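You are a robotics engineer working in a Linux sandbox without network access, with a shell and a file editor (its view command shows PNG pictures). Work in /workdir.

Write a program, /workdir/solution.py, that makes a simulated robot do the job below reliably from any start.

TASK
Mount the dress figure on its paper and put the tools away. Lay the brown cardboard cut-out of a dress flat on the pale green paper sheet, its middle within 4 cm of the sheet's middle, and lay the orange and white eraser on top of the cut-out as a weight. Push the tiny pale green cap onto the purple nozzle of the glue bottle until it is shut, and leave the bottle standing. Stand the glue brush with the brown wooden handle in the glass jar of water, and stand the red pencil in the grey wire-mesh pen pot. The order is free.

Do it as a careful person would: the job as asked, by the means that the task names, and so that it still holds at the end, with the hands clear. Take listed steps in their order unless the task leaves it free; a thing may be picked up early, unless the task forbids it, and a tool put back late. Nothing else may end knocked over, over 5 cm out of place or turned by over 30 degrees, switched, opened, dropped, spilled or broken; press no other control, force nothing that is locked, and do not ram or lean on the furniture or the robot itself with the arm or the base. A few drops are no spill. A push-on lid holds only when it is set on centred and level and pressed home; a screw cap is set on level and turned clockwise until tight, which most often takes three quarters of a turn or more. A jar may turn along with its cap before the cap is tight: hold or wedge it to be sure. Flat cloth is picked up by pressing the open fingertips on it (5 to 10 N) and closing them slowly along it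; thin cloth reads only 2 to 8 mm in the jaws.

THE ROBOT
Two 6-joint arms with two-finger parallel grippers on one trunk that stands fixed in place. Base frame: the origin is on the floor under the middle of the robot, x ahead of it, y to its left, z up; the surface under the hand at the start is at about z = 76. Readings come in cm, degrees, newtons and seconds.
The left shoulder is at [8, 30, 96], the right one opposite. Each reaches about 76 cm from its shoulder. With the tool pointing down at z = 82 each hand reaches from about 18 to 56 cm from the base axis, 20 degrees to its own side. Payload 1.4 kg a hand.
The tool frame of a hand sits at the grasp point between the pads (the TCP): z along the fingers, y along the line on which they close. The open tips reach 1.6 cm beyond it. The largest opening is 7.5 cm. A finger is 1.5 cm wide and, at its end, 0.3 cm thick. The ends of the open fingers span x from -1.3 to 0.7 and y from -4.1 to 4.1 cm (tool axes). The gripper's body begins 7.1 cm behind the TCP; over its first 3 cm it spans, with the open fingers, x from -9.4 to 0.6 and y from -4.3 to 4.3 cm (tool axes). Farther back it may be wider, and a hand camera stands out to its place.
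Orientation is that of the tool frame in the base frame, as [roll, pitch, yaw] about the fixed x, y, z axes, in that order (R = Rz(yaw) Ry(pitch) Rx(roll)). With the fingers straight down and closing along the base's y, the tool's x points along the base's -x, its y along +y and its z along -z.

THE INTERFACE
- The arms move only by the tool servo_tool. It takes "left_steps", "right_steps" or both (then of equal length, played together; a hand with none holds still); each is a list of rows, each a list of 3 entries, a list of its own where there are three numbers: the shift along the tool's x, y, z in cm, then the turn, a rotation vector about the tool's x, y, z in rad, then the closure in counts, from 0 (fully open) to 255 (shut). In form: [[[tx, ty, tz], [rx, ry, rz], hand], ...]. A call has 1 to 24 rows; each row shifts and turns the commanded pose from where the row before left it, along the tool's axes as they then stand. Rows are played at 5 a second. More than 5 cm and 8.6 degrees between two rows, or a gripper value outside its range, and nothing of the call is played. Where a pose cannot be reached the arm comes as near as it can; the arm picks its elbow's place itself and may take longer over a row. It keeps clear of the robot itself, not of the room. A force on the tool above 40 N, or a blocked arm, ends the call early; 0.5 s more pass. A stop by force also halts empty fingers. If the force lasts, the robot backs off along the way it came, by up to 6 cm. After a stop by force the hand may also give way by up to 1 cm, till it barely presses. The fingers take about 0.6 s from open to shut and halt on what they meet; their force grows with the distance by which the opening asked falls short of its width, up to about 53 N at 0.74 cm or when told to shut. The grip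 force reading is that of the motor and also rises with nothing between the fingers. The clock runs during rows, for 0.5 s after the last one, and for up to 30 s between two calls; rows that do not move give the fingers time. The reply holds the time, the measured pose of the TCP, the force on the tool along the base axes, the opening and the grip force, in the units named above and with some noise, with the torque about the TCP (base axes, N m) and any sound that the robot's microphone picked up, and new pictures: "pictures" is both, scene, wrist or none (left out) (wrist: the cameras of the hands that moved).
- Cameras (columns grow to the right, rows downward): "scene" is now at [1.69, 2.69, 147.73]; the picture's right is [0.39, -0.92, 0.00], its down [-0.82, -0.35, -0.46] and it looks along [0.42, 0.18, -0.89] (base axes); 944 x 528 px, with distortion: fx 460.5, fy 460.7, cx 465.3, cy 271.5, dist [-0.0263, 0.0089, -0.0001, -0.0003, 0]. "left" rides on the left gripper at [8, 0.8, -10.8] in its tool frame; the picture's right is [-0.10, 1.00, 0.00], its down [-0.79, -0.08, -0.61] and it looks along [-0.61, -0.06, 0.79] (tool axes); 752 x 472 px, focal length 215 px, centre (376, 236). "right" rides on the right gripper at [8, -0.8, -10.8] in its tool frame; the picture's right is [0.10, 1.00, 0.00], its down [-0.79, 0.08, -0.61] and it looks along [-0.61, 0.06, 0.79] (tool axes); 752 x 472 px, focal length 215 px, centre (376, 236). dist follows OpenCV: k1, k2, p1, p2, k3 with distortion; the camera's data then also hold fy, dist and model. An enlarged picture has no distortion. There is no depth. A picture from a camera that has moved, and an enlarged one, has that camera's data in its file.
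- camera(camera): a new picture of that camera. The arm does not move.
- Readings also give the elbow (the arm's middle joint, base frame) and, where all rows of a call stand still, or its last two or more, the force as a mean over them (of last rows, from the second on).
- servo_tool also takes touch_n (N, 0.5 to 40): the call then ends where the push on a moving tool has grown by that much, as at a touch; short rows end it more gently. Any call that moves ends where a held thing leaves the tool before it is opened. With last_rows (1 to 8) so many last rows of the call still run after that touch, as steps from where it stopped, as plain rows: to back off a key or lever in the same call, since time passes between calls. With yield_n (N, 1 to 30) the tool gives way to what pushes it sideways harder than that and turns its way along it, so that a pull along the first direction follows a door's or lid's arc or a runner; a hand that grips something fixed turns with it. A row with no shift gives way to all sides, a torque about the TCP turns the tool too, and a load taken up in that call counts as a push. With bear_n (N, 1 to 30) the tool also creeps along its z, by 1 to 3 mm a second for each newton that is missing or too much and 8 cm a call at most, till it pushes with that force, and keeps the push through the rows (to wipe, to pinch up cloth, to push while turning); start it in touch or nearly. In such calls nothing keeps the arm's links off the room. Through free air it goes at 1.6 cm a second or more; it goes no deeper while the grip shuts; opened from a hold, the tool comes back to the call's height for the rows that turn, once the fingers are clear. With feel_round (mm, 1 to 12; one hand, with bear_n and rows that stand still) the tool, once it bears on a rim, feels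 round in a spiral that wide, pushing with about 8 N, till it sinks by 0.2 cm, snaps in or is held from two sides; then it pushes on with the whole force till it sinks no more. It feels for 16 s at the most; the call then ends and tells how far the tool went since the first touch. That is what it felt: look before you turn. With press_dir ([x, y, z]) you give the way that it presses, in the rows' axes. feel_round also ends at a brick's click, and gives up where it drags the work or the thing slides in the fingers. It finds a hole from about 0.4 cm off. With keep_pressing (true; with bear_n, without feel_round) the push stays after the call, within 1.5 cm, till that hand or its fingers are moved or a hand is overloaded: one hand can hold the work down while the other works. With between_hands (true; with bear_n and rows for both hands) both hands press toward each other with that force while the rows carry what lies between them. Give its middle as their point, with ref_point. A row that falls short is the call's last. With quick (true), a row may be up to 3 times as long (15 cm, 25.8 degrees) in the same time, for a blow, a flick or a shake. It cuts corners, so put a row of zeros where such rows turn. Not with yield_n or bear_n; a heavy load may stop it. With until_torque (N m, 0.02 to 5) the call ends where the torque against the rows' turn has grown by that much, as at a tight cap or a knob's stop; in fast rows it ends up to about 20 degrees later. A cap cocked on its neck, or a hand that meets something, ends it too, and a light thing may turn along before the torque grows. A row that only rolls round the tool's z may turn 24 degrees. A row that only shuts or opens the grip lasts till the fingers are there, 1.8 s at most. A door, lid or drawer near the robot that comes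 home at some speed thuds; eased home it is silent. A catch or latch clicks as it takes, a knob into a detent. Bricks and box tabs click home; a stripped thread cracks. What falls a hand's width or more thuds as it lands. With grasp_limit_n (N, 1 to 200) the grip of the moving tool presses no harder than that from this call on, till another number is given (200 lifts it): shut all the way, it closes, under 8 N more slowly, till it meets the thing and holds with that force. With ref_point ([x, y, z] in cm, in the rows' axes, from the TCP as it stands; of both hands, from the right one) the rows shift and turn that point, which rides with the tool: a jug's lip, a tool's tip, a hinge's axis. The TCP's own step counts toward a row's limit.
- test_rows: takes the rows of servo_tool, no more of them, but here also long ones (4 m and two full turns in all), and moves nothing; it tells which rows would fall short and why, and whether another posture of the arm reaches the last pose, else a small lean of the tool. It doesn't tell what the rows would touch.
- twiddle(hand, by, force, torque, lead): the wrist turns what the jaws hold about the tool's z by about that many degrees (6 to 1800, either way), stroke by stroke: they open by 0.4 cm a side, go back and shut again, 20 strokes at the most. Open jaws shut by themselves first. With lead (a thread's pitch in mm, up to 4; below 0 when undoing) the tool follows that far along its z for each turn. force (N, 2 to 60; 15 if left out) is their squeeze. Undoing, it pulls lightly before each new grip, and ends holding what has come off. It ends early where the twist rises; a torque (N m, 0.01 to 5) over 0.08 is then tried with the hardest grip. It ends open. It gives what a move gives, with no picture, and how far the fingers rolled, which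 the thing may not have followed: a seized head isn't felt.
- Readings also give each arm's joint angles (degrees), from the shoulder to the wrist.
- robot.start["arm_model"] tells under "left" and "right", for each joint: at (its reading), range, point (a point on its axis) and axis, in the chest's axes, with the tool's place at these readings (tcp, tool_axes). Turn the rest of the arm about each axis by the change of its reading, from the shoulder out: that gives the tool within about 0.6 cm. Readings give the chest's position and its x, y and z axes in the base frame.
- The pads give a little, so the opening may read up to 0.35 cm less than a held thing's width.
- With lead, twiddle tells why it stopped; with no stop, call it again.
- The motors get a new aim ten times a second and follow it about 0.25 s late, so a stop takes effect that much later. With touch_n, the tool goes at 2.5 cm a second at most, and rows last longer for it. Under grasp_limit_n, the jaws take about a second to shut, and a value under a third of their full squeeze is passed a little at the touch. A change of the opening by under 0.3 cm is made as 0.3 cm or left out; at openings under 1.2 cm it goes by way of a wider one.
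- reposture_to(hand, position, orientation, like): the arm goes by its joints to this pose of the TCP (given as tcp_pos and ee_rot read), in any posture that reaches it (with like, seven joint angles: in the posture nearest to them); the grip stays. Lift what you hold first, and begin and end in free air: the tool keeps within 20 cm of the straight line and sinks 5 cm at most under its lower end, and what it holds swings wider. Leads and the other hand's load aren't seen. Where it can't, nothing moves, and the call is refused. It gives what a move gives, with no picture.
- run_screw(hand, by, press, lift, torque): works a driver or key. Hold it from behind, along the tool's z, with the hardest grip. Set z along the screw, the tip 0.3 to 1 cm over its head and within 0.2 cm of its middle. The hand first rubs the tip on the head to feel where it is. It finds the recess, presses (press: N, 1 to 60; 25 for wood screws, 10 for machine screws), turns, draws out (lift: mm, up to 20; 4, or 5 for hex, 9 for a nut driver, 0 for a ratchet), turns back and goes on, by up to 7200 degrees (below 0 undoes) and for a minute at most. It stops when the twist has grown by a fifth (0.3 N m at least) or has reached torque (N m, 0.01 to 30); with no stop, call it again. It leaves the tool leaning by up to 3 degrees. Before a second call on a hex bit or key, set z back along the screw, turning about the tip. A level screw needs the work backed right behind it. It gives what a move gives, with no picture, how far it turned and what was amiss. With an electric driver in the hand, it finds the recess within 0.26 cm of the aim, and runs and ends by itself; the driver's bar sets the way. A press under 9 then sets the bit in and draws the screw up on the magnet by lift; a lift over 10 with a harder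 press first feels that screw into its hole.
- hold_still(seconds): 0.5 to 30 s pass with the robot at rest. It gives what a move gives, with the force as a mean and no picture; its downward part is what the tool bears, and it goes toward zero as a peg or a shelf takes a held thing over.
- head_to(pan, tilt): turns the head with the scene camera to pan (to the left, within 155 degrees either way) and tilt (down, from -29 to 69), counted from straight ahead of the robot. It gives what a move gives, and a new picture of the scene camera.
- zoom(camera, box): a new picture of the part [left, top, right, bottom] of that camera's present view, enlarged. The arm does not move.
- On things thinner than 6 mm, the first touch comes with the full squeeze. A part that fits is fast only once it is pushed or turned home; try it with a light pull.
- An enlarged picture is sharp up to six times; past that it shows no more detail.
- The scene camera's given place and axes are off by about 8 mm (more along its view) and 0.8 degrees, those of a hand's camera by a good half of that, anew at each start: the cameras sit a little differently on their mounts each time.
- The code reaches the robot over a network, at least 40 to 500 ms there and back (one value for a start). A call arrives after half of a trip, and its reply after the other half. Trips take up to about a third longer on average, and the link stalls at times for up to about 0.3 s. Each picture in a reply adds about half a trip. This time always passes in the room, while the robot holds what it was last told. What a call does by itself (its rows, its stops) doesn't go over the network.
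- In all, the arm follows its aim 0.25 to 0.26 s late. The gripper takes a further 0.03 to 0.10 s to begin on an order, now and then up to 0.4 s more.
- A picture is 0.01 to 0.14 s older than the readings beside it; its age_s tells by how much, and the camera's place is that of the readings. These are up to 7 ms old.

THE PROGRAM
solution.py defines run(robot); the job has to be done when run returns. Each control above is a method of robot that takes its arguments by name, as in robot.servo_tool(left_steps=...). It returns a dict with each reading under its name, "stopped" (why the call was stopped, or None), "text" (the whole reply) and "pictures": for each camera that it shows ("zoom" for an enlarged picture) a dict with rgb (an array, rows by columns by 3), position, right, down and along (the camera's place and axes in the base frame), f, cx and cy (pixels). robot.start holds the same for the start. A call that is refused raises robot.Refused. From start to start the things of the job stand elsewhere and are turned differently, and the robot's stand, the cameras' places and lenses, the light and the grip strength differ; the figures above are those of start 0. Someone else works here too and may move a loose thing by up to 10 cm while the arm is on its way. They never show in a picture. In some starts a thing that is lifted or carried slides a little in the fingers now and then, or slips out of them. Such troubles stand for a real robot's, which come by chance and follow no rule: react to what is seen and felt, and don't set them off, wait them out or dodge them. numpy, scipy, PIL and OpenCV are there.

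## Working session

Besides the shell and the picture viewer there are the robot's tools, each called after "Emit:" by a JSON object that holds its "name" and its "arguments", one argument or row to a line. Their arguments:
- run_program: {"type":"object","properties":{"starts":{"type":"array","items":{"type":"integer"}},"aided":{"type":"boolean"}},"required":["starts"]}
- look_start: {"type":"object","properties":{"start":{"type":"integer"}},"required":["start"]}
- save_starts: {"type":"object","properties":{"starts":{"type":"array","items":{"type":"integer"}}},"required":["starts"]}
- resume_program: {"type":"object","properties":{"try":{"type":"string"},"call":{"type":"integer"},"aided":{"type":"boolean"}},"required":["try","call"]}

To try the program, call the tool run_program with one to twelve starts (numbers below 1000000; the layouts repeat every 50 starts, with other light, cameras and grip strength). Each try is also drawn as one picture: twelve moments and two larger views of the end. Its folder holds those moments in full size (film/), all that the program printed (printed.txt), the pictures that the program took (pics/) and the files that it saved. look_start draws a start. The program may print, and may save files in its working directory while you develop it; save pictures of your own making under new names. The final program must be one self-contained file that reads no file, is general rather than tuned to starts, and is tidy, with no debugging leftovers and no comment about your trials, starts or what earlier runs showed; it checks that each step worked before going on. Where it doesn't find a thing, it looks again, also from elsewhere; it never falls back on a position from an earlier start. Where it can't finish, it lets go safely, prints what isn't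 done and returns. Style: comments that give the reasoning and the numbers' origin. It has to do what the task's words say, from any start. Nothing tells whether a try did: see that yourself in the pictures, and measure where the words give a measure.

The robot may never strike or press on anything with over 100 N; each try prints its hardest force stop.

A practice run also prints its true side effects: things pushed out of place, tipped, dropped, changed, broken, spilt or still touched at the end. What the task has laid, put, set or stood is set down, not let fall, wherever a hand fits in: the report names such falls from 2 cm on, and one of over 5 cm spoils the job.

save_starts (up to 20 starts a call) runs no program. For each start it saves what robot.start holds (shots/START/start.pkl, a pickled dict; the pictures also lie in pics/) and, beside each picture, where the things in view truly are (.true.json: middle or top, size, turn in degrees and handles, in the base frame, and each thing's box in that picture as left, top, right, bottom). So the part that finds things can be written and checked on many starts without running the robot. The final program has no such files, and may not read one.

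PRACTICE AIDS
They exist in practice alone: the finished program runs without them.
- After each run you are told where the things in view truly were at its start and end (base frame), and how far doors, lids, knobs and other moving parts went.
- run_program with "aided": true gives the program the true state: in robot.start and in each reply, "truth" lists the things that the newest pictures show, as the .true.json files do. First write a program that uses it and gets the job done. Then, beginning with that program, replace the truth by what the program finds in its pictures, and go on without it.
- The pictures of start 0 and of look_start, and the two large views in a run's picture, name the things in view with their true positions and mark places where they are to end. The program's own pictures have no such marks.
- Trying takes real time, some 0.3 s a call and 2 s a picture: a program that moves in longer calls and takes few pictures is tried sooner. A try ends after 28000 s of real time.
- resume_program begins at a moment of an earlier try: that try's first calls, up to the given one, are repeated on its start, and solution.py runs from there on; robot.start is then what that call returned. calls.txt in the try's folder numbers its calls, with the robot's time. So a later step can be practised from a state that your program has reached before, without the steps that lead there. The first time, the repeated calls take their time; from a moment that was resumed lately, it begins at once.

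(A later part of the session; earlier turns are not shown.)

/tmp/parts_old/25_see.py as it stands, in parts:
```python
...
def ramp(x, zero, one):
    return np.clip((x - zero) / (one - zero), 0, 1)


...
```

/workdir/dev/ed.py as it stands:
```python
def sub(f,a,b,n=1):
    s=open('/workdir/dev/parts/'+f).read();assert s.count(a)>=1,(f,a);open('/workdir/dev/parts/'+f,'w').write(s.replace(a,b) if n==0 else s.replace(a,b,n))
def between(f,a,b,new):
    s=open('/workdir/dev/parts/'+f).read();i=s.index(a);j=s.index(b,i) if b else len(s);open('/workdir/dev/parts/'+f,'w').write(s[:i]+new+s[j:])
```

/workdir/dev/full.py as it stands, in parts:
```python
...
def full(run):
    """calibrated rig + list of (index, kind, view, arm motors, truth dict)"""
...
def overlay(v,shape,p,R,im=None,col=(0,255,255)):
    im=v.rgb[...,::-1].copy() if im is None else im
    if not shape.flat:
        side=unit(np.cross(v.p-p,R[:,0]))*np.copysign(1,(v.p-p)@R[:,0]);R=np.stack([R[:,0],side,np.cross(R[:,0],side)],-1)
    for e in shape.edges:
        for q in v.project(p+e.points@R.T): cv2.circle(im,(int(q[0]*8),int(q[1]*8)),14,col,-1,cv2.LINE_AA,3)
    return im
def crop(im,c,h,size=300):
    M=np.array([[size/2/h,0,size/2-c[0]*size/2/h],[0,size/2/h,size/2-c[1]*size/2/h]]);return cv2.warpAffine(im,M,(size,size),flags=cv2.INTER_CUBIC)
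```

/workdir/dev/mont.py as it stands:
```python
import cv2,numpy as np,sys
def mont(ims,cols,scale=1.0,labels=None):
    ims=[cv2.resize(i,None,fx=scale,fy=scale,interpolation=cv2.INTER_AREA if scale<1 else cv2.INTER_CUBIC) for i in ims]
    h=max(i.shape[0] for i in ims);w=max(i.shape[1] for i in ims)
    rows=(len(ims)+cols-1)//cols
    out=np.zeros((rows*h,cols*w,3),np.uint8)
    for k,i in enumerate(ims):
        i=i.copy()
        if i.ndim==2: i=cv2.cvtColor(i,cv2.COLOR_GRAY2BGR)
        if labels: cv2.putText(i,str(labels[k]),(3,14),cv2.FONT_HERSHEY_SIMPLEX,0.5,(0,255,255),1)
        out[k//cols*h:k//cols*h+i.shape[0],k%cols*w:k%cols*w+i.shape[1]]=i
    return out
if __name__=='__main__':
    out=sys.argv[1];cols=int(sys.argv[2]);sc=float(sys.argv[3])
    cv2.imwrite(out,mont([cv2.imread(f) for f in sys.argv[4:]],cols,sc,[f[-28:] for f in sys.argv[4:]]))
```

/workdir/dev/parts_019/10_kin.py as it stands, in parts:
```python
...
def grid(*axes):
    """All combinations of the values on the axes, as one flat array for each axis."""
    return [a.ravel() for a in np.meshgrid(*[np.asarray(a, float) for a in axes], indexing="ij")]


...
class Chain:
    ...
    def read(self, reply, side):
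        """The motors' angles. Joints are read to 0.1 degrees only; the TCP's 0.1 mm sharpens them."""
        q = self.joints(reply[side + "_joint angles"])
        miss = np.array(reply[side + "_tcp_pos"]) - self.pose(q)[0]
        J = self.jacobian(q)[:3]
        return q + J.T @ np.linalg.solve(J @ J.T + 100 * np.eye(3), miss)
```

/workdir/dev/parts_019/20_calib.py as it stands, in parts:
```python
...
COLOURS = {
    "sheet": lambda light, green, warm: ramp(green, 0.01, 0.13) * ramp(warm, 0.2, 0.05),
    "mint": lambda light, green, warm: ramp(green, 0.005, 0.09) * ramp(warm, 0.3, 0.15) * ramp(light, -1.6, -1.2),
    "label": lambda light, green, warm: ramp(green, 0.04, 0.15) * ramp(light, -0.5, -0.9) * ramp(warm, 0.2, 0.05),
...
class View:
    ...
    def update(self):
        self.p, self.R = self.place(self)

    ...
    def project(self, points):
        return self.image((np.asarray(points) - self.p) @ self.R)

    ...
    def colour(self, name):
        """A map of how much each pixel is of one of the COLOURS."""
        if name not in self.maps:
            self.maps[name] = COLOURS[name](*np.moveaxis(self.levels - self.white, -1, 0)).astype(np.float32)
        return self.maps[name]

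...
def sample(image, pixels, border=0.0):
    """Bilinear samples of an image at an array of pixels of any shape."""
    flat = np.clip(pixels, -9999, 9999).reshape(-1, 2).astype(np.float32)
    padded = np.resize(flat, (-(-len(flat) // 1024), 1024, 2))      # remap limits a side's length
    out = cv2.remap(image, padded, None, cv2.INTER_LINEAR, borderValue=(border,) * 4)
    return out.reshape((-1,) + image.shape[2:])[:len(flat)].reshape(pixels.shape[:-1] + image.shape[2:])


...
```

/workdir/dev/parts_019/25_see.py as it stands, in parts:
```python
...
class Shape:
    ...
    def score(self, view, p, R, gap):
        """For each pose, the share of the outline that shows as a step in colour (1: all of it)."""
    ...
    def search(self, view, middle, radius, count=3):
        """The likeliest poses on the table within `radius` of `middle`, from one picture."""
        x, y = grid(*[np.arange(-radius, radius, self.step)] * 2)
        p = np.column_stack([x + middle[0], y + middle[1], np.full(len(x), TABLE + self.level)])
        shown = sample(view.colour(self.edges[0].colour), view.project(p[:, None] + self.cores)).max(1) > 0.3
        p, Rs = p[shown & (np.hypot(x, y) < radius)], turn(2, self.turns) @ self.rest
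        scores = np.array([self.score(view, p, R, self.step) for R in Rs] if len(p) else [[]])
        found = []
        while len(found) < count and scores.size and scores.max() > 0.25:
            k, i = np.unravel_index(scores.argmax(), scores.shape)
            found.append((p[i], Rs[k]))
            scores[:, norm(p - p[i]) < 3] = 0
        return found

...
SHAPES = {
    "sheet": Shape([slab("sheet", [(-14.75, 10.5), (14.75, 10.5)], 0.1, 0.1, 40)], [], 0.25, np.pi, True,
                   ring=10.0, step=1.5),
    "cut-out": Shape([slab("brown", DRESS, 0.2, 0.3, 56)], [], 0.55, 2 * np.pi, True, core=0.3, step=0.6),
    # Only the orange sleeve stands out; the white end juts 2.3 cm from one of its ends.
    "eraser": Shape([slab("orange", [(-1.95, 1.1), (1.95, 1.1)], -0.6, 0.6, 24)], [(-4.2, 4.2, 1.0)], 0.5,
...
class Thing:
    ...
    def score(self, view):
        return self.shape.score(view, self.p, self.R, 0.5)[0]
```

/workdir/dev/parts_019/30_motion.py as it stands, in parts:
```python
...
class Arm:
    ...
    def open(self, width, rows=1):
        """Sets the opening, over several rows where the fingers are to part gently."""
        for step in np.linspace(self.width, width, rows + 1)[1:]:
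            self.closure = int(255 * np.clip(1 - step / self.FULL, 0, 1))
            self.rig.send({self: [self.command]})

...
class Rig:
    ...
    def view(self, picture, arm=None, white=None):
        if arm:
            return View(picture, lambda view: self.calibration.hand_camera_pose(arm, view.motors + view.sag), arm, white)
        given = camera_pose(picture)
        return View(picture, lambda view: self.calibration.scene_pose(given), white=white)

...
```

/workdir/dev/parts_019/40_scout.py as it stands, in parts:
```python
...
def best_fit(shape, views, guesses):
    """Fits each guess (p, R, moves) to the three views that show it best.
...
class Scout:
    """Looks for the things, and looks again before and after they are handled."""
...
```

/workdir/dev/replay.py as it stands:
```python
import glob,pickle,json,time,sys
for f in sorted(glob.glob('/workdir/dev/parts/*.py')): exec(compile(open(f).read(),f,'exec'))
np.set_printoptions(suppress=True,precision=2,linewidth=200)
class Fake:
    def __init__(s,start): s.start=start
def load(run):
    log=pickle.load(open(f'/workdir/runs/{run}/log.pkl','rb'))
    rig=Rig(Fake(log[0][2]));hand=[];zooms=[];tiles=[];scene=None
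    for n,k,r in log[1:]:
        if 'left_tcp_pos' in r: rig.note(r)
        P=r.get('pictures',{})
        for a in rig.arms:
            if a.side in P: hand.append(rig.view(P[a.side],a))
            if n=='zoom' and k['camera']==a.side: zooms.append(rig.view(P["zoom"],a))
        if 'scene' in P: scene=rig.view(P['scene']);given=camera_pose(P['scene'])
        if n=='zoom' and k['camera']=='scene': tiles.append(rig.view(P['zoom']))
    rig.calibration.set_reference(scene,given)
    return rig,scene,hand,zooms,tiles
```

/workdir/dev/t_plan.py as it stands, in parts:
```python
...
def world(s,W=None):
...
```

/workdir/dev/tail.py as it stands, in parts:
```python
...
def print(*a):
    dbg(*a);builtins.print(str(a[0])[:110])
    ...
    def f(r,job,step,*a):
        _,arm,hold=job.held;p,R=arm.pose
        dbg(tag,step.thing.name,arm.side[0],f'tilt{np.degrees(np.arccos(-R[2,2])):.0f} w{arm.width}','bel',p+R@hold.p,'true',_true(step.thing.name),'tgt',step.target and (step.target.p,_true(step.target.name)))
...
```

Emit:
{"name": "run_program", "arguments": {
  "starts": [27,29],
  "aided": true
}}

```text
start 27: the program ran to its end; ended at 62 s after 30 calls; force stops 0; side effects: cardboard dress cut-out was let fall 3 cm into its place; picture: runs/021_start27/film.png
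truly, at the start (base frame, cm): cardboard dress cut-out middle [30.3, -36.3, 76.2], turned 142.0 degrees; green paper sheet middle [15.6, -25.4, 76.2], its own corners [[18.2, -7.5, 76.1], [-2.2, -28.9, 77.0], [13.1, -43.3, 77.4], [33.4, -21.9, 76.1]], 100% lying open; eraser middle [37.0, -49.0, 76.6], turned -32.0 degrees; glue bottle middle [30.9, -7.3, 82.4], turned 80.0 degrees; glue brush middle [45.4, 6.5, 76.6], turned -63.0 degrees; brush water jar middle [46.5, -38.7, 80.4], turned -38.0 degrees; pencil middle [53.1, -14.5, 76.4], turned -27.0 degrees; pen pot middle [46.1, -22.9, 80.9], turned -128.0 degrees; glue bottle cap middle [33.9, -12.7, 77.1], turned -135.0 degrees; cardboard base middle [67.0, 24.7, 76.5], turned -45.0 degrees; photo frame middle [73.6, -29.0, 76.5], turned -135.0 degrees; masking tape roll middle [70.7, -14.1, 76.9], turned -135.0 degrees
truly, at the end (base frame, cm): cardboard dress cut-out middle [29.8, -36.8, 76.2], turned 142.0 degrees; green paper sheet middle [15.6, -25.4, 76.2], its own corners [[18.2, -7.5, 76.1], [-2.2, -28.9, 77.0], [13.1, -43.3, 77.4], [33.4, -21.9, 76.1]], 100% lying open; eraser middle [37.0, -49.0, 76.6], turned -32.0 degrees; glue bottle middle [30.9, -7.3, 82.4], turned 80.0 degrees; glue brush middle [45.4, 6.5, 76.6], turned -63.0 degrees; brush water jar middle [46.5, -38.7, 80.4], turned -38.0 degrees; pencil middle [53.1, -14.5, 76.4], turned -27.0 degrees; pen pot middle [46.1, -22.9, 80.9], turned -128.0 degrees; glue bottle cap middle [33.9, -12.7, 77.1], turned -135.0 degrees; ruler middle [32.9, -75.3, 76.1], turned -136.0 degrees; rolled paper rose middle [2.5, -71.1, 76.6], turned -135.0 degrees; rolled paper rose middle [7.8, -75.0, 76.6], turned -135.0 degrees; wooden star middle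 [13.3, -80.0, 76.2], turned -125.0 degrees
truly, parts that move: printer lid turns from 0 (shut) to 105 (open) degrees: -0 at the start, -0 to -0 on the way, -0 at the end; printer print key slides from 0 (shut) to 2 (open) mm: -0 at the start, -0 to -0 on the way, -0 at the end; printer power key slides from 0 (shut) to 2 (open) mm: -0 at the start, -0 to -0 on the way, -0 at the end; glue gun switch slides from 0 (shut) to 7 (open) mm: 0 at the start, 0 to 0 on the way, 0 at the end; glue stick in the gun slides from 0 (shut) to 52 (open) mm: 0 at the start, 0 to 0 on the way, 0 at the end; glue gun trigger slides from 0 (shut) to 11 (open) mm: -0 at the start, -0 to -0 on the way, -0 at the end; glue gun stand turns from 0 (shut) to 95 (open) degrees: 0.2 at the start, 0.2 to 0.2 on the way, 0.2 at the end
Looking again: stopped in row 7 (right hand): the held thing left the tool; the commanded pose is now the meas
Traceback (most recent call last):
  File "solution.py", line 1755, in run
    try: Job(robot).do()
         ~~~~~~~~~~~~~^^
  File "solution.py", line 1693, in do
    self.let_go()
    ~~~~~~~~~~~^^
  File "solution.py", line 1673, in let_go
    self.put(SetAside(step, self.rig.arms, self.scout.room()))
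             ~~~~~~~~^^^^^^^^^^^^^^^^^^^^^^^^^^^^^^^^^^^^^^^^
  File "solution.py", line 1262, in __init__
    for arm in arms if step.target.p is not None else []:
                       ^^^^^^^^^^^^^
AttributeError: 'NoneType' object has no attribute 'p'

start 29: the program ran to its end; ended at 267 s after 142 calls; force stops 0; side effects: none; picture: runs/021_start29/film.png
truly, at the start (base frame, cm): cardboard dress cut-out middle [21.9, -42.9, 76.2], turned -147.0 degrees; green paper sheet middle [12.0, -21.9, 76.2], its own corners [[14.6, -3.9, 76.1], [-5.7, -25.4, 77.0], [9.6, -39.7, 77.4], [29.9, -18.4, 76.1]], 100% lying open; eraser middle [40.4, -49.0, 76.6], turned -130.0 degrees; glue bottle middle [37.8, -8.1, 82.4], turned -159.0 degrees; glue brush middle [59.8, 1.2, 76.6], turned 61.0 degrees; brush water jar middle [32.0, -26.7, 80.4], turned -57.0 degrees; pencil middle [39.7, 2.6, 76.4], turned 120.0 degrees; pen pot middle [43.7, -36.1, 80.9], turned 39.0 degrees; glue bottle cap middle [30.4, -9.2, 77.1], turned -135.0 degrees; cardboard base middle [63.5, 28.2, 76.5], turned -45.0 degrees; photo frame middle [70.1, -25.5, 76.5], turned -135.0 degrees; masking tape roll middle [67.2, -10.6, 76.9], turned -135.0 degrees; printer print key middle [77.2, -47.7, 79.1], slid to -0.0 (shut 0.0, open 0.2); printer cord middle [71.1, -58.9, 76.5]; ruler middle [29.3, -71.8, 76.1], turned -136.0 degrees; lake photo middle [79.9, 14.1, 76.1], its own corners [[78.0, 19.6, 76.0], [74.1, 14.6, 76.0], [81.8, 8.6, 76.0], [85.7, 13.7, 76.0]], 100% lying open
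truly, at the end (base frame, cm): cardboard dress cut-out middle [21.9, -42.9, 76.2], turned -147.0 degrees; green paper sheet middle [12.0, -21.9, 76.2], its own corners [[14.6, -3.9, 76.1], [-5.7, -25.4, 77.0], [9.6, -39.7, 77.4], [29.9, -18.4, 76.1]], 100% lying open; eraser middle [40.4, -49.0, 76.6], turned -130.0 degrees; glue bottle middle [37.8, -8.2, 82.4], turned -159.0 degrees; glue brush middle [32.5, -24.7, 84.3], turned -98.0 degrees; brush water jar middle [32.0, -26.7, 80.4], turned -57.0 degrees; pencil middle [43.8, -37.6, 83.6], turned -84.0 degrees; pen pot middle [43.7, -36.1, 80.9], turned 39.0 degrees; rolled paper rose middle [4.2, -71.4, 76.6], turned -135.0 degrees; rolled paper rose middle [-1.1, -67.5, 76.6], turned -135.0 degrees; wooden star middle [9.8, -76.5, 76.2], turned -125.0 degrees; ruler middle [29.3, -71.8, 76.1], turned -136.0 degrees; rolled paper rose middle [-0.7, -73.5, 76.6], turned -135.0 degrees; wooden star middle [4.9, -79.4, 76.2], turned -95.0 degrees; hot glue gun middle [34.3, -83.1, 82.0], turned 45.0 degrees; glue gun stand middle [37.5, -79.9, 78.6], turned to 0.2 degrees (shut 0.0, open 95.0)
truly, parts that move: printer print key slides from 0 (shut) to 2 (open) mm: -0 at the start, -0 to -0 on the way, -0 at the end; printer power key slides from 0 (shut) to 2 (open) mm: -0 at the start, -0 to -0 on the way, -0 at the end; printer lid turns from 0 (shut) to 105 (open) degrees: -0 at the start, -0 to -0 on the way, -0 at the end; glue gun switch slides from 0 (shut) to 7 (open) mm: 0 at the start, 0 to 0 on the way, 0 at the end; glue gun stand turns from 0 (shut) to 95 (open) degrees: 0.2 at the start, 0.2 to 0.2 on the way, 0.2 at the end; glue stick in the gun slides from 0 (shut) to 52 (open) mm: 0 at the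 start, 0 to 0 on the way, 0 at the end; glue gun trigger slides from 0 (shut) to 11 (open) mm: -0 at the start, -0 to -0 on the way, -0 at the end
Looking again: no arm can take the cut-out to its place
Looking again: no arm can take the cut-out to its place
Looking again: no arm can take the cut-out to its place
Looking again: no arm can take the cut-out to its place
Looking again: no arm can take the cut-out to its place
Looking again: no arm can take the cut-out to its place
Looking again: no arm can take the cut-out to its place
Looking again: stopped in row 5 (right hand): the held thing left the tool; the commanded pose is now the meas
Not done: lay the cut-out on the sheet; lay the eraser on the cut-out
```

```bash
cd /workdir; cut -c1-170 runs/021_start27/debug.txt | head -24; cut -c1-170 runs/021_start29/debug.txt | head -16; cat dev/calls.py dev/grasps.py dev/full.py; python3 dev/calls.py 021_start27 24 30 cut
```

```text
21    spot bottle 11 True 0.61/0.38 [30.67 -7.1  76.  ] ([30.9, -7.3, 82.4], 80.0, 0)
21    spot pot 11 True 0.80/0.75 [ 45.8  -22.75  76.  ] ([46.1, -22.9, 80.9], -128.0, 0)
21    spot jar 11 True 0.62/0.51 [ 46.2  -38.45  76.  ] ([46.5, -38.7, 80.4], -38.0, 0)
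21    spot sheet 11 True 0.49/0.47 [ 15.41 -25.34  76.  ] ([15.6, -25.4, 76.2], None, None)
21    spot cut-out 11 True 0.91/0.84 [ 29.94 -36.24  76.  ] ([30.3, -36.3, 76.2], 142.0, 0)
21    spot eraser 11 True 0.77/0.61 [ 35.97 -48.3   76.6 ] ([37.0, -49.0, 76.6], -32.0, 0)
21    spot pencil 11 True 0.96/0.90 [ 53.62 -14.56  76.4 ] ([53.1, -14.5, 76.4], -27.0, 0)
21    spot brush 11 True 0.97/0.89 [45.06  6.81 76.6 ] ([45.4, 6.5, 76.6], -63.0, 1)
21    spot cap 11 True 0.92/0.83 [ 33.65 -12.52  76.  ] 0.70/0.48 [87.57 20.24 76.75] ([33.9, -12.7, 77.1], -135.0, 0)
21  plan MountFigure cut-out 9.4 right
21  plan SetAside cut-out 3.4 right
25    spot cut-out hand True 0.97/0.93 [ 29.68 -36.35  76.  ] ([30.3, -36.3, 76.2], 142.0, 0)
25   measure cut-out True
30 Looking again: stopped in row 7 (right hand): the held thing left the tool; the commanded pose is now the measured one
30 Traceback (most recent call last):
  File "solution.py", line 1755, in run
    try: Job(robot).do()
         ~~~~~~~~~~~~~^^
  File "solution.py", line 1693, in do
    self.let_go()
    ~~~~~~~~~~~^^
  File "solution.py", line 1673, in let_go
    self.put(SetAside(step, self.rig.arms, self.scout.room()))
             ~~~~~~~~^^^^^^^^^^^^^^^^^^^^^^^^^^^^^^^^^^^^^^^^
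21    spot bottle 11 True 0.71/0.53 [36.95 -8.1  76.  ] ([37.8, -8.1, 82.4], -159.0, 0)
21    spot pot 11 True 0.75/0.69 [ 42.3 -36.2  76. ] ([43.7, -36.1, 80.9], 39.0, 0)
21    spot jar 11 True 0.55/0.48 [ 30.7  -26.68  76.  ] ([32.0, -26.7, 80.4], -57.0, 0)
21    spot sheet 11 True 0.38/0.35 [97.72 18.25 76.  ] ([12.0, -21.9, 76.2], None, None)
21    spot cut-out 11 True 0.74/0.67 [ 20.64 -42.87  76.  ] ([21.9, -42.9, 76.2], -147.0, 0)
21    spot eraser 11 True 0.79/0.65 [ 39.52 -48.25  76.6 ] ([40.4, -49.0, 76.6], -130.0, 0)
21    spot pencil 11 True 1.00/0.97 [38.5   2.97 76.4 ] ([39.7, 2.6, 76.4], 120.0, 0)
21    spot brush 11 True 0.93/0.79 [58.88  1.   76.6 ] ([59.8, 1.2, 76.6], 61.0, 1)
21    spot cap 11 True 0.88/0.72 [29.37 -9.24 76.  ] 0.74/0.54 [29.06 -8.62 76.75] ([30.4, -9.2, 77.1], -135.0, 0)
21  plan MountFigure cut-out inf None
21  plan SetAside cut-out 20.5 right
21 Looking again: no arm can take the cut-out to its place
22  plan MountFigure cut-out inf None
22  plan SetAside cut-out 20.5 right
22 Looking again: no arm can take the cut-out to its place
23  plan MountFigure cut-out inf None
import pickle,sys,numpy as np,glob
run=glob.glob(f'/workdir/runs/{sys.argv[1]}*')[0];log=pickle.load(open(run+'/log.pkl','rb'));a,b=int(sys.argv[2]),int(sys.argv[3]);nm=sys.argv[4:] 
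for i in range(a,min(b+1,len(log))):
    n,k,r=log[i]
    if 'clock' not in r: print(i,n);continue
    s='left' if 'left_steps' in k or k.get('camera')=='left' else 'right'
    t=[(x['centre'],x.get('yaw'),x.get('tilt')) for x in r.get('truth',[]) if any(m==x['name'][-len(m):] for m in nm)]
    print(i,n[:5],s[0],len(k.get(s+'_steps',[])),r['clock'],r[s+'_tcp_pos'],r[s+'_ee_rot'],'F',r[s+'_wrist_force'],'w',r[s+'_width'],r[s+'_gripper_force'],t,(r.get('stopped') or '')[:40],r.get('heard',''))
exec(open('/workdir/dev/replay.py').read())
N={'cardboard dress cut-out':'cut','eraser':'eraser','pencil':'pencil','glue brush':'brush','glue bottle cap':'cap'}
for run in sorted(sum([glob.glob(f'/workdir/runs/{a}*') for a in sys.argv[2:]],[])):
    log=pickle.load(open(run+'/log.pkl','rb'))
    for i,(n,k,r) in enumerate(log):
        if 'grasp_limit_n' not in k: continue
        s='left' if 'left_steps' in k else 'right';p=np.array(r[s+'_tcp_pos']);pre=log[i-1][2]
        T={N[t['name']]:t for t in pre.get('truth',[]) if t['name'] in N}
        if not T: continue
        nm=min(T,key=lambda a:norm(np.array(T[a]['centre'])-p))
        if sys.argv[1] not in(nm,'all'): continue
        R=Rotation.from_euler('xyz',r[s+'_ee_rot'],degrees=True).as_matrix();T2={N.get(t['name']):t for t in r['truth']}
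        out='?'
        for j in range(i+1,len(log)):
            k2,r2=log[j][1:]
            if 'left the tool' in (r2.get('stopped') or ''): out=f"LEFT +{j-i} z{r2[s+'_tcp_pos'][2]} dt{r2['clock']-r['clock']:.0f}";break
            if s+'_steps' in k2 and k2[s+'_steps'][0][2]<255: out=f'opened +{j-i}';break
        print(run[-12:],i,nm,s[0],f"tilt{np.degrees(np.arcsin(-R[2,0])):.0f} z{pre.get(s+'_tcp_pos',[0]*3)[2]}>{p[2]} Fz{pre.get(s+'_wrist_force',[0]*3)[2]} w{r[s+'_width']} g{r[s+'_gripper_force']}",'moved',(np.array(T2[nm]['centre'])-T[nm]['centre']) if nm in T2 else None,out)
exec(open('/workdir/dev/t_plan.py').read().split("if __name__")[0])
from mont import mont
import os
def full(run):
    """calibrated rig + list of (index, kind, view, arm motors, truth dict)"""
    run=glob.glob(f'/workdir/runs/{run}*')[0];log=pickle.load(open(run+'/log.pkl','rb'))
    rig=Rig(Fake(log[0][2]));hand=[];out=[];cal=False
    for i,(n,k,r) in enumerate(log[1:],1):
        if 'left_tcp_pos' in r: rig.note(r)
        P=r.get('pictures',{});T={t['name']:t for t in r.get('truth',[])}
        for c,pic in P.items():
            cam=k['camera'] if c=='zoom' else c;arm={a.side:a for a in rig.arms}.get(cam)
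            v=rig.view(pic,arm,out[-1][2].white if c=="zoom" else None)
            if not cal and arm: hand.append(v)
            if not cal and not arm:
                rig.calibration.set_reference(v,camera_pose(pic));rig.calibration.fit(hand);cal=True
            out.append((i,('z' if c=='zoom' else '')+cam,v,[a.motors for a in rig.arms],T))
    return rig,out,log
def overlay(v,shape,p,R,im=None,col=(0,255,255)):
    im=v.rgb[...,::-1].copy() if im is None else im
    if not shape.flat:
        side=unit(np.cross(v.p-p,R[:,0]))*np.copysign(1,(v.p-p)@R[:,0]);R=np.stack([R[:,0],side,np.cross(R[:,0],side)],-1)
    for e in shape.edges:
        for q in v.project(p+e.points@R.T): cv2.circle(im,(int(q[0]*8),int(q[1]*8)),14,col,-1,cv2.LINE_AA,3)
    return im
def crop(im,c,h,size=300):
    M=np.array([[size/2/h,0,size/2-c[0]*size/2/h],[0,size/2/h,size/2-c[1]*size/2/h]]);return cv2.warpAffine(im,M,(size,size),flags=cv2.INTER_CUBIC)
24 servo r 13 51.0 [28.54, -38.83, 82.05] [-178.5, -0.6, -126.1] F [-0.4, -0.9, 2.6] w 5.01 0.0 []  
25 camera
26 servo r 5 52.8 [28.22, -38.9, 79.53] [-178.6, -0.7, -126.4] F [-0.2, 0.9, 2.5] w 5.01 0.2 []  
27 servo r 10 55.4 [28.11, -38.82, 77.63] [-178.6, -0.7, -126.1] F [-2.6, 0.1, 9.2] w 5.01 0.4 []  
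28 servo r 4 56.9 [28.11, -38.77, 77.64] [-178.7, -0.6, -126.1] F [-0.1, -0.8, 4.3] w 5.01 0.0 []  
29 servo r 4 59.6 [28.0, -38.69, 77.66] [-178.7, -0.5, -126.1] F [2.7, -0.3, 5.1] w 3.05 13.7 []  
30 servo r 7 62.2 [28.22, -38.97, 82.14] [-178.5, -0.8, -126.3] F [-1.3, 0.8, -0.1] w 1.65 0.0 [] stopped in row 7 (right hand): the held  
```

```bash
cd /workdir; cat dev/mont.py; cat > dev/t1.py <<'E'
exec(open('/workdir/dev/full.py').read())
rig,out,log=full('021_start29');W=world(29)
V=[o[2] for o in out[:11]]
for v in V: v.update()
S=SHAPES['sheet'];ims=[]
for v in V:
    im=overlay(v,S,W['sheet'].p-[1,0,0],W['sheet'].R);m=v.colour('sheet');im[...,2]=im[...,2]*(1-m);ims.append(cv2.resize(im,(500,300)))
    print(S.score(v,W['sheet'].p-[1,0,0],W['sheet'].R,1.5).round(2),[(p.round(),S.score(v,p,R,1.5).round(2)) for p,R in S.search(v,*Scout.AREA)])
ims.append(ims[0]*0)
cv2.imwrite('/tmp/m.png',np.vstack([np.hstack(ims[i:i+3]) for i in range(0,12,3)]))
E
python3 dev/t1.py
```

```text
import cv2,numpy as np,sys
def mont(ims,cols,scale=1.0,labels=None):
    ims=[cv2.resize(i,None,fx=scale,fy=scale,interpolation=cv2.INTER_AREA if scale<1 else cv2.INTER_CUBIC) for i in ims]
    h=max(i.shape[0] for i in ims);w=max(i.shape[1] for i in ims)
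    rows=(len(ims)+cols-1)//cols
    out=np.zeros((rows*h,cols*w,3),np.uint8)
    for k,i in enumerate(ims):
        i=i.copy()
        if i.ndim==2: i=cv2.cvtColor(i,cv2.COLOR_GRAY2BGR)
        if labels: cv2.putText(i,str(labels[k]),(3,14),cv2.FONT_HERSHEY_SIMPLEX,0.5,(0,255,255),1)
        out[k//cols*h:k//cols*h+i.shape[0],k%cols*w:k%cols*w+i.shape[1]]=i
    return out
if __name__=='__main__':
    out=sys.argv[1];cols=int(sys.argv[2]);sc=float(sys.argv[3])
    cv2.imwrite(out,mont([cv2.imread(f) for f in sys.argv[4:]],cols,sc,[f[-28:] for f in sys.argv[4:]]))
[0.] [(array([90., 18., 76.]), array([0.33], dtype=float32)), (array([96., 16., 76.]), array([0.31], dtype=float32)), (array([ 68., -18.,  76.]), array([0.3], dtype=float32))]
[0.] [(array([92., 18., 76.]), array([0.29], dtype=float32)), (array([95., 18., 76.]), array([0.28], dtype=float32)), (array([ 77., -28.,  76.]), array([0.28], dtype=float32))]
[0.28] [(array([94., 16., 76.]), array([0.37], dtype=float32)), (array([96., 19., 76.]), array([0.37], dtype=float32)), (array([95., 22., 76.]), array([0.37], dtype=float32))]
[0.43] [(array([ 10., -16.,  76.]), array([0.43], dtype=float32)), (array([ 11., -22.,  76.]), array([0.39], dtype=float32)), (array([ 12., -16.,  76.]), array([0.35], dtype=float32))]
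[-0.03] [(array([ 77., -22.,  76.]), array([0.29], dtype=float32)), (array([ 68., -18.,  76.]), array([0.28], dtype=float32)), (array([ 71., -35.,  76.]), array([0.27], dtype=float32))]
[0.38] [(array([ 11., -16.,  76.]), array([0.44], dtype=float32)), (array([ 12., -22.,  76.]), array([0.41], dtype=float32)), (array([ 17., -22.,  76.]), array([0.35], dtype=float32))]
[0.18] [(array([94., 16., 76.]), array([0.32], dtype=float32)), (array([ 38., -28.,  76.]), array([0.3], dtype=float32)), (array([ 41., -23.,  76.]), array([0.3], dtype=float32))]
[0.] [(array([92., 18., 76.]), array([0.32], dtype=float32)), (array([98., 18., 76.]), array([0.32], dtype=float32)), (array([94., 20., 76.]), array([0.31], dtype=float32))]
[0.51] [(array([ 11., -22.,  76.]), array([0.48], dtype=float32)), (array([ 11., -16.,  76.]), array([0.45], dtype=float32)), (array([92., 19., 76.]), array([0.36], dtype=float32))]
[0.14] [(array([ 77., -28.,  76.]), array([0.29], dtype=float32)), (array([ 66., -17.,  76.]), array([0.28], dtype=float32)), (array([ 62., -30.,  76.]), array([0.28], dtype=float32))]
[0.3] [(array([98., 19., 76.]), array([0.38], dtype=float32)), (array([95., 22., 76.]), array([0.36], dtype=float32)), (array([92., 18., 76.]), array([0.33], dtype=float32))]
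```

View /tmp/m.png

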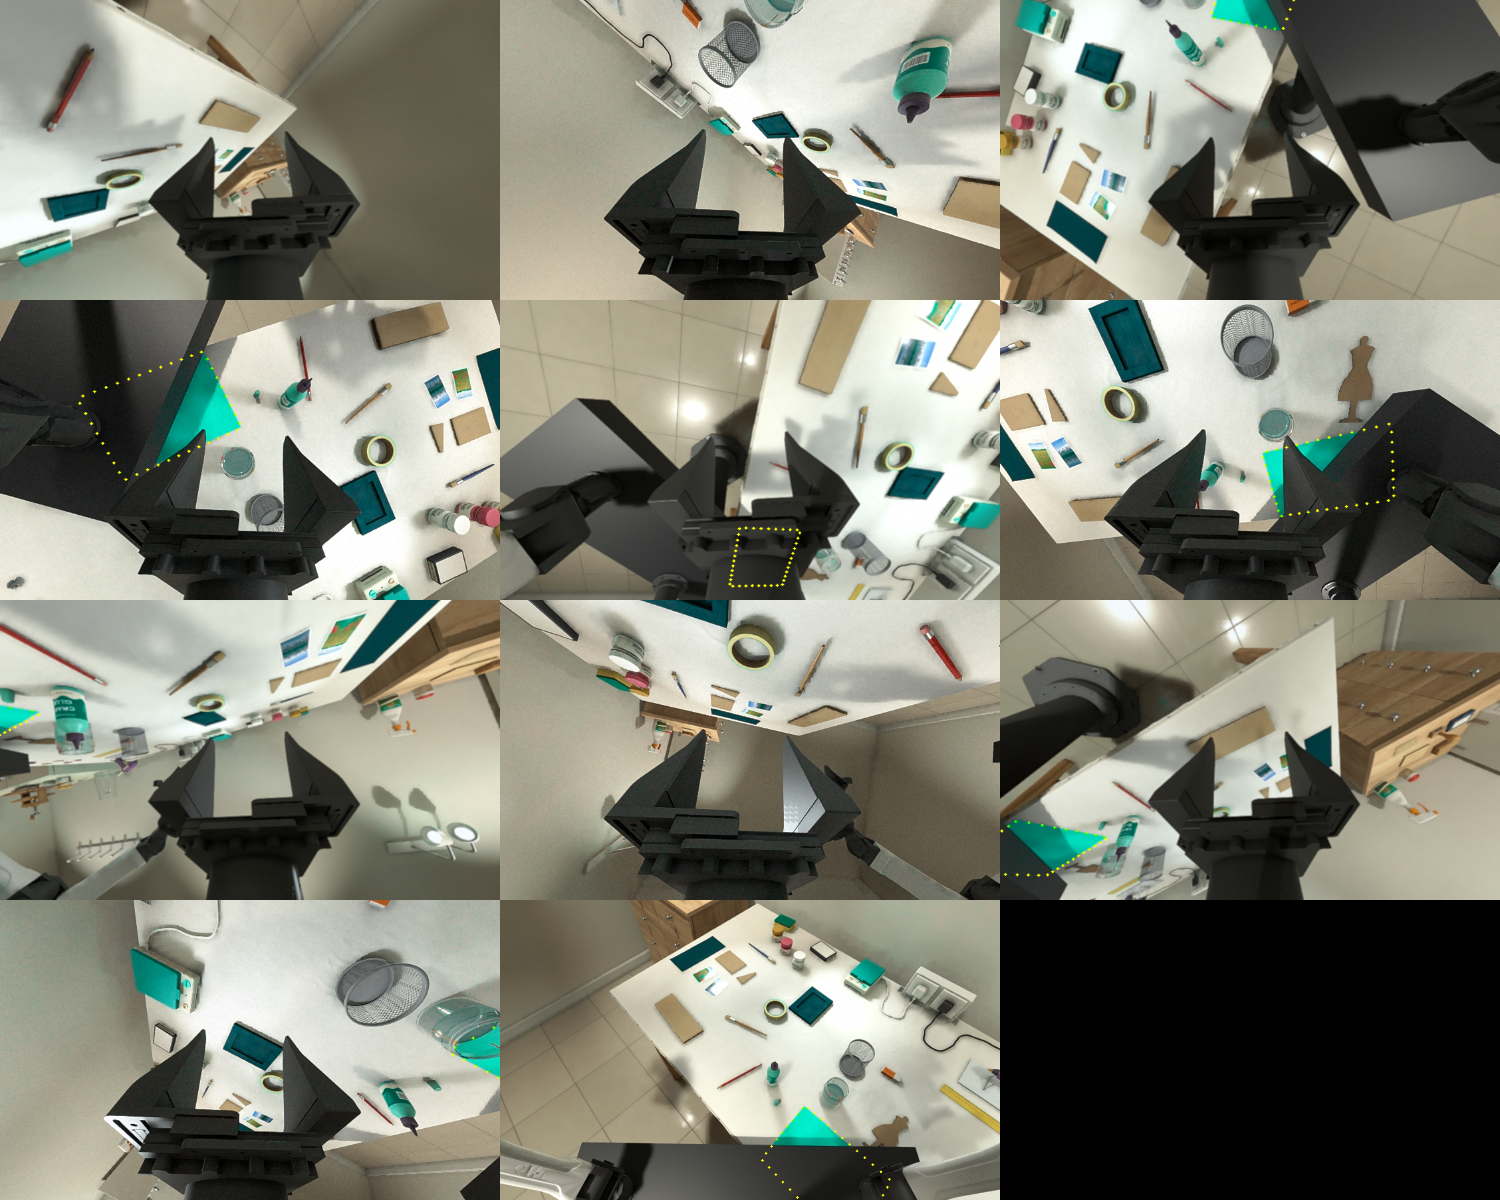

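```bash
cd /workdir; cat > dev/t1.py <<'E'
exec(open('/workdir/dev/full.py').read())
for run,lay in (('021_start29',29),('021_start27',27),('018_start269',19),('019_start296',46),('017_start203',3)):
    rig,out,log=full(run);W=world(lay)
    V=[o[2] for o in out[:11]]
    for v in V: v.update()
    x,y=grid(np.arange(-13,13,.5),np.arange(-9,9,.5));P=W['sheet'].p+np.c_[x,y,0*x]@W['sheet'].R.T
    for k,v in enumerate(V):
        if k not in (3,5,8,10): continue
        L=sample(v.levels-v.white,v.project(P),np.nan);s=L[(L[:,1]>.06)&(L[:,2]<.1),0];d=L[(L[:,1]<.03),0]
        if len(s)>20: print(run,k,'sheet',np.percentile(s,[1,5,20,50]).round(2),'other',np.percentile(d,[50,80,95,99]).round(2) if len(d)>20 else '',end=' ')
        A=v.levels-v.white;t=A[(A[...,2]<-.4)&(A[...,1]>.1)];print('teal',np.percentile(t,[50,90],axis=0).round(2).tolist() if len(t)>50 else '')
E
python3 dev/t1.py
```

```text
021_start29 3 sheet [-1.51 -1.45 -0.77 -0.53] other [-1.68 -1.41 -1.21 -1.05] teal [[-1.21, 0.12, -0.48], [-1.03, 0.15, -0.44]]
021_start29 5 sheet [-1.54 -1.45 -0.78 -0.5 ] other [-1.5  -1.3  -1.17 -1.09] teal [[-1.16, 0.13, -0.48], [-1.05, 0.15, -0.43]]
021_start29 8 sheet [-1.34 -0.79 -0.6  -0.46] other [-1.4  -1.37 -1.35 -1.34] teal [[-1.27, 0.14, -0.57], [-1.24, 0.15, -0.51]]
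021_start29 10 sheet [-1.35 -0.81 -0.45 -0.13] other [-1.66 -1.49 -1.42 -1.39] teal [[-1.27, 0.12, -0.49], [-1.07, 0.14, -0.44]]
021_start27 3 sheet [-1.51 -1.45 -1.2  -0.51] other [-1.78 -1.47 -1.29 -1.07] teal [[-1.44, 0.13, -0.54], [-1.07, 0.15, -0.42]]
021_start27 5 sheet [-1.53 -1.51 -0.82 -0.42] other [-1.46 -1.31 -1.18 -1.1 ] teal [[-1.18, 0.13, -0.52], [-1.04, 0.15, -0.42]]
021_start27 8 sheet [-1.3  -0.8  -0.45 -0.3 ] other [-1.07 -0.99 -0.8  -0.59] teal [[-1.28, 0.14, -0.61], [-0.95, 0.17, -0.46]]
021_start27 10 sheet [-1.5  -0.86 -0.43 -0.15] other [-1.82 -1.58 -1.5  -1.46] teal [[-1.35, 0.13, -0.53], [-1.04, 0.15, -0.42]]
018_start269 3 sheet [-1.23 -0.53 -0.33 -0.17] other [-1.49 -1.44 -1.39 -1.38] teal [[-1.16, 0.12, -0.48], [-1.06, 0.18, -0.43]]
018_start269 5 sheet [-1.74 -1.5  -0.41 -0.19] other [-1.56 -1.52 -1.49 -1.46] teal [[-1.12, 0.13, -0.56], [-1.03, 0.16, -0.45]]
018_start269 8 sheet [-0.89 -0.62 -0.41 -0.23] other [-1.39 -1.31 -1.23 -1.11] teal [[-1.18, 0.14, -0.56], [-1.07, 0.17, -0.47]]
018_start269 10 sheet [-0.56 -0.48 -0.32 -0.16] other  teal [[-1.17, 0.14, -0.59], [-1.11, 0.16, -0.49]]
019_start296 3 sheet [-0.65 -0.62 -0.46 -0.12] other  teal [[-1.06, 0.13, -0.45], [-0.97, 0.17, -0.41]]
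019_start296 5 sheet [-1.07 -0.62 -0.46 -0.15] other [-1.47 -1.39 -1.34 -1.33] teal [[-1.21, 0.12, -0.48], [-1.01, 0.15, -0.41]]
019_start296 8 sheet [-1.   -0.95 -0.75 -0.32] other  teal [[-1.21, 0.16, -0.5], [-1.1, 0.19, -0.43]]
019_start296 10 sheet [-0.59 -0.54 -0.41 -0.09] other  teal [[-1.22, 0.13, -0.58], [-1.08, 0.16, -0.45]]
017_start203 3 sheet [-0.74 -0.54 -0.44 -0.13] other [-1.15 -1.05 -1.01 -1.  ] teal [[-0.96, 0.12, -0.45], [-0.87, 0.17, -0.42]]
017_start203 5 sheet [-1.14 -0.56 -0.44 -0.15] other [-1.31 -1.24 -1.18 -1.17] teal [[-0.91, 0.11, -0.46], [-0.86, 0.14, -0.41]]
017_start203 8 sheet [-0.92 -0.89 -0.79 -0.55] other  teal [[-1.16, 0.15, -0.52], [-1.05, 0.18, -0.45]]
017_start203 10 sheet [-1.2  -0.63 -0.54 -0.27] other [-1.71 -1.65 -1.62 -1.59] teal [[-1.1, 0.13, -0.5], [-1.05, 0.16, -0.45]]
```

```bash
cd /workdir; cat > /tmp/e.py <<'E'
exec(open('/workdir/dev/ed.py').read())
sub('20_calib.py','''    "sheet": lambda light, green, warm: ramp(green, 0.01, 0.13) * ramp(warm, 0.2, 0.05),
''','''    # Where the black robot may hide the sheet there is no telling, or its rim would pass for the sheet's.
    "sheet": lambda light, green, warm: np.where(
        light > -1.05, ramp(green, 0.01, 0.13) * ramp(np.abs(warm + 0.13), 0.33, 0.18), np.nan),
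''')
sub('25_see.py','''        shown = sample(view.colour(self.edges[0].colour), view.project(p[:, None] + self.cores)).max(1) > 0.3
''','''        shown = np.any(sample(view.colour(self.edges[0].colour), view.project(p[:, None] + self.cores)) > 0.3, 1)
''')
E
python3 /tmp/e.py; cat > dev/t1.py <<'E'
exec(open('/workdir/dev/full.py').read())
S=SHAPES['sheet']
for run,lay in (('021_start29',29),('009_start79',29),('021_start27',27),('008_start27',27),('018_start269',19),('019_start296',46),('017_start203',3)):
    try: rig,out,log=full(run)
    except Exception as e: print(run,e);continue
    W=world(lay)
    V=[o[2] for o in out if o[1] in('left','right')][:10]+[[o[2] for o in out if o[1]=='scene'][0]]
    for v in V: v.update()
    print(run,W['sheet'].p)
    for src in (V[-1:],V[:-1]):
        G=[(p,R,S.slides) for v in src for p,R in S.search(v,*Scout.AREA)]
        F=sorted([best_fit(S,V,[g]) for g in G],key=lambda f:-f[0])
        print('   ',len(G),[(round(float(f[0]),2),round(float(f[1]),2),f[2][:2].round(1).tolist()) for f in F[:9]])
E
python3 dev/t1.py
```

```text
021_start29 [ 12.1  -21.85  76.  ]
    3 [(0.37, 0.38, [11.1, -21.7]), (0.37, 0.36, [10.9, -15.6]), (0.36, 0.36, [11.0, -21.6])]
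    12 [(0.39, 0.38, [11.1, -21.7]), (0.38, 0.37, [10.9, -21.7]), (0.37, 0.38, [11.1, -21.7]), (0.37, 0.36, [10.9, -15.6]), (0.37, 0.36, [10.9, -15.6]), (0.37, 0.36, [10.9, -15.6]), (0.36, 0.36, [11.0, -21.6]), (0.27, 0.23, [17.4, -22.2]), (0.25, 0.21, [17.5, -22.1])]
009_start79 [ 12.1  -21.85  76.  ]
    3 [(0.38, 0.37, [11.3, -15.5]), (0.38, 0.38, [11.6, -21.5]), (0.38, 0.37, [11.3, -15.5])]
    11 [(0.38, 0.37, [11.3, -15.4]), (0.38, 0.37, [11.3, -15.5]), (0.38, 0.38, [11.6, -21.5]), (0.38, 0.38, [11.6, -21.5]), (0.38, 0.37, [11.3, -15.5]), (0.37, 0.38, [11.5, -21.5]), (0.36, 0.36, [11.6, -21.5]), (0.2, 0.17, [21.5, -17.2]), (0.18, 0.16, [25.5, -18.9])]
021_start27 [ 15.62 -25.4   76.  ]
    3 [(0.45, 0.43, [15.4, -25.2]), (0.45, 0.42, [15.4, -25.3]), (0.39, 0.38, [15.2, -19.3])]
    12 [(0.45, 0.43, [15.4, -25.2]), (0.45, 0.43, [15.4, -25.2]), (0.45, 0.43, [15.4, -25.2]), (0.45, 0.42, [15.4, -25.3]), (0.45, 0.42, [15.4, -25.3]), (0.45, 0.42, [15.4, -25.3]), (0.39, 0.38, [15.2, -19.3]), (0.39, 0.38, [15.2, -19.3]), (0.38, 0.38, [15.2, -19.3])]
008_start27 [ 15.62 -25.4   76.  ]
    3 [(0.49, 0.45, [15.4, -25.3]), (0.46, 0.44, [15.4, -25.3]), (0.43, 0.41, [15.3, -19.2])]
    13 [(0.49, 0.45, [15.4, -25.3]), (0.49, 0.45, [15.4, -25.3]), (0.48, 0.46, [15.5, -25.2]), (0.48, 0.46, [15.5, -25.2]), (0.48, 0.45, [15.4, -25.3]), (0.46, 0.43, [15.4, -25.3]), (0.46, 0.44, [15.4, -25.3]), (0.46, 0.45, [15.5, -25.2]), (0.43, 0.41, [15.3, -19.2])]
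018_start269 [ 39.  -11.9  76. ]
    3 [(0.91, 0.9, [39.2, -12.5]), (0.91, 0.9, [39.2, -12.5]), (0.79, 0.73, [39.3, -12.5])]
    25 [(0.91, 0.9, [39.2, -12.5]), (0.91, 0.9, [39.2, -12.5]), (0.91, 0.9, [39.2, -12.5]), (0.91, 0.9, [39.2, -12.5]), (0.91, 0.9, [39.2, -12.5]), (0.91, 0.9, [39.2, -12.5]), (0.91, 0.9, [39.2, -12.5]), (0.91, 0.9, [39.2, -12.5]), (0.91, 0.9, [39.2, -12.5])]
019_start296 [ 29.  -11.9  76. ]
    3 [(0.83, 0.82, [29.4, -12.3]), (0.82, 0.82, [29.4, -12.3]), (0.42, 0.39, [25.3, -16.9])]
    24 [(0.89, 0.84, [29.3, -12.1]), (0.89, 0.84, [29.3, -12.1]), (0.89, 0.84, [29.3, -12.1]), (0.89, 0.84, [29.3, -12.1]), (0.89, 0.84, [29.3, -12.1]), (0.89, 0.84, [29.3, -12.2]), (0.89, 0.84, [29.3, -12.2]), (0.89, 0.84, [29.3, -12.2]), (0.86, 0.8, [29.4, -12.2])]
017_start203 [ 24.  -16.9  76. ]
    3 [(0.63, 0.6, [23.5, -17.8]), (0.63, 0.6, [23.5, -17.8]), (0.37, 0.32, [19.3, -22.6])]
    22 [(0.63, 0.6, [23.5, -17.8]), (0.63, 0.6, [23.5, -17.8]), (0.63, 0.6, [23.5, -17.8]), (0.63, 0.6, [23.5, -17.8]), (0.62, 0.59, [23.6, -17.8]), (0.61, 0.56, [23.6, -17.7]), (0.61, 0.56, [23.6, -17.7]), (0.49, 0.42, [23.5, -17.5]), (0.42, 0.38, [23.6, -21.3])]
```

```bash
cd /workdir; cat > dev/t1.py <<'E'
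exec(open('/workdir/dev/full.py').read())
S=SHAPES['sheet'];ims=[]
for run,lay in (('021_start29',29),('009_start79',29)):
    rig,out,log=full(run);W=world(lay)
    V=[o[2] for o in out if o[1] in('left','right')][:10]
    for v in V: v.update()
    for k in (2,3,5,8):
        v=V[k];im=np.uint8(np.clip(v.rgb[...,::-1]*1.5,0,255));m=v.colour('sheet');im2=im.copy();im2[np.isnan(m)]=(80,0,0);im2[...,2]=im2[...,2]*(1-np.nan_to_num(m))
        ims.append(crop(np.hstack([im]),v.project([18,-15,76]),110,380));ims.append(crop(im2,v.project([18,-15,76]),110,380));print(v.p.round())
cv2.imwrite('/tmp/m.png',mont(ims,4))
E
python3 dev/t1.py
```

```text
[ 28.  25. 113.]
[ 29. -24. 111.]
[ 34. -28. 111.]
[ 51.  46. 110.]
[ 29. -24. 113.]
[ 28.  25. 114.]
[ 35.  29. 114.]
[ 50. -46. 110.]
```

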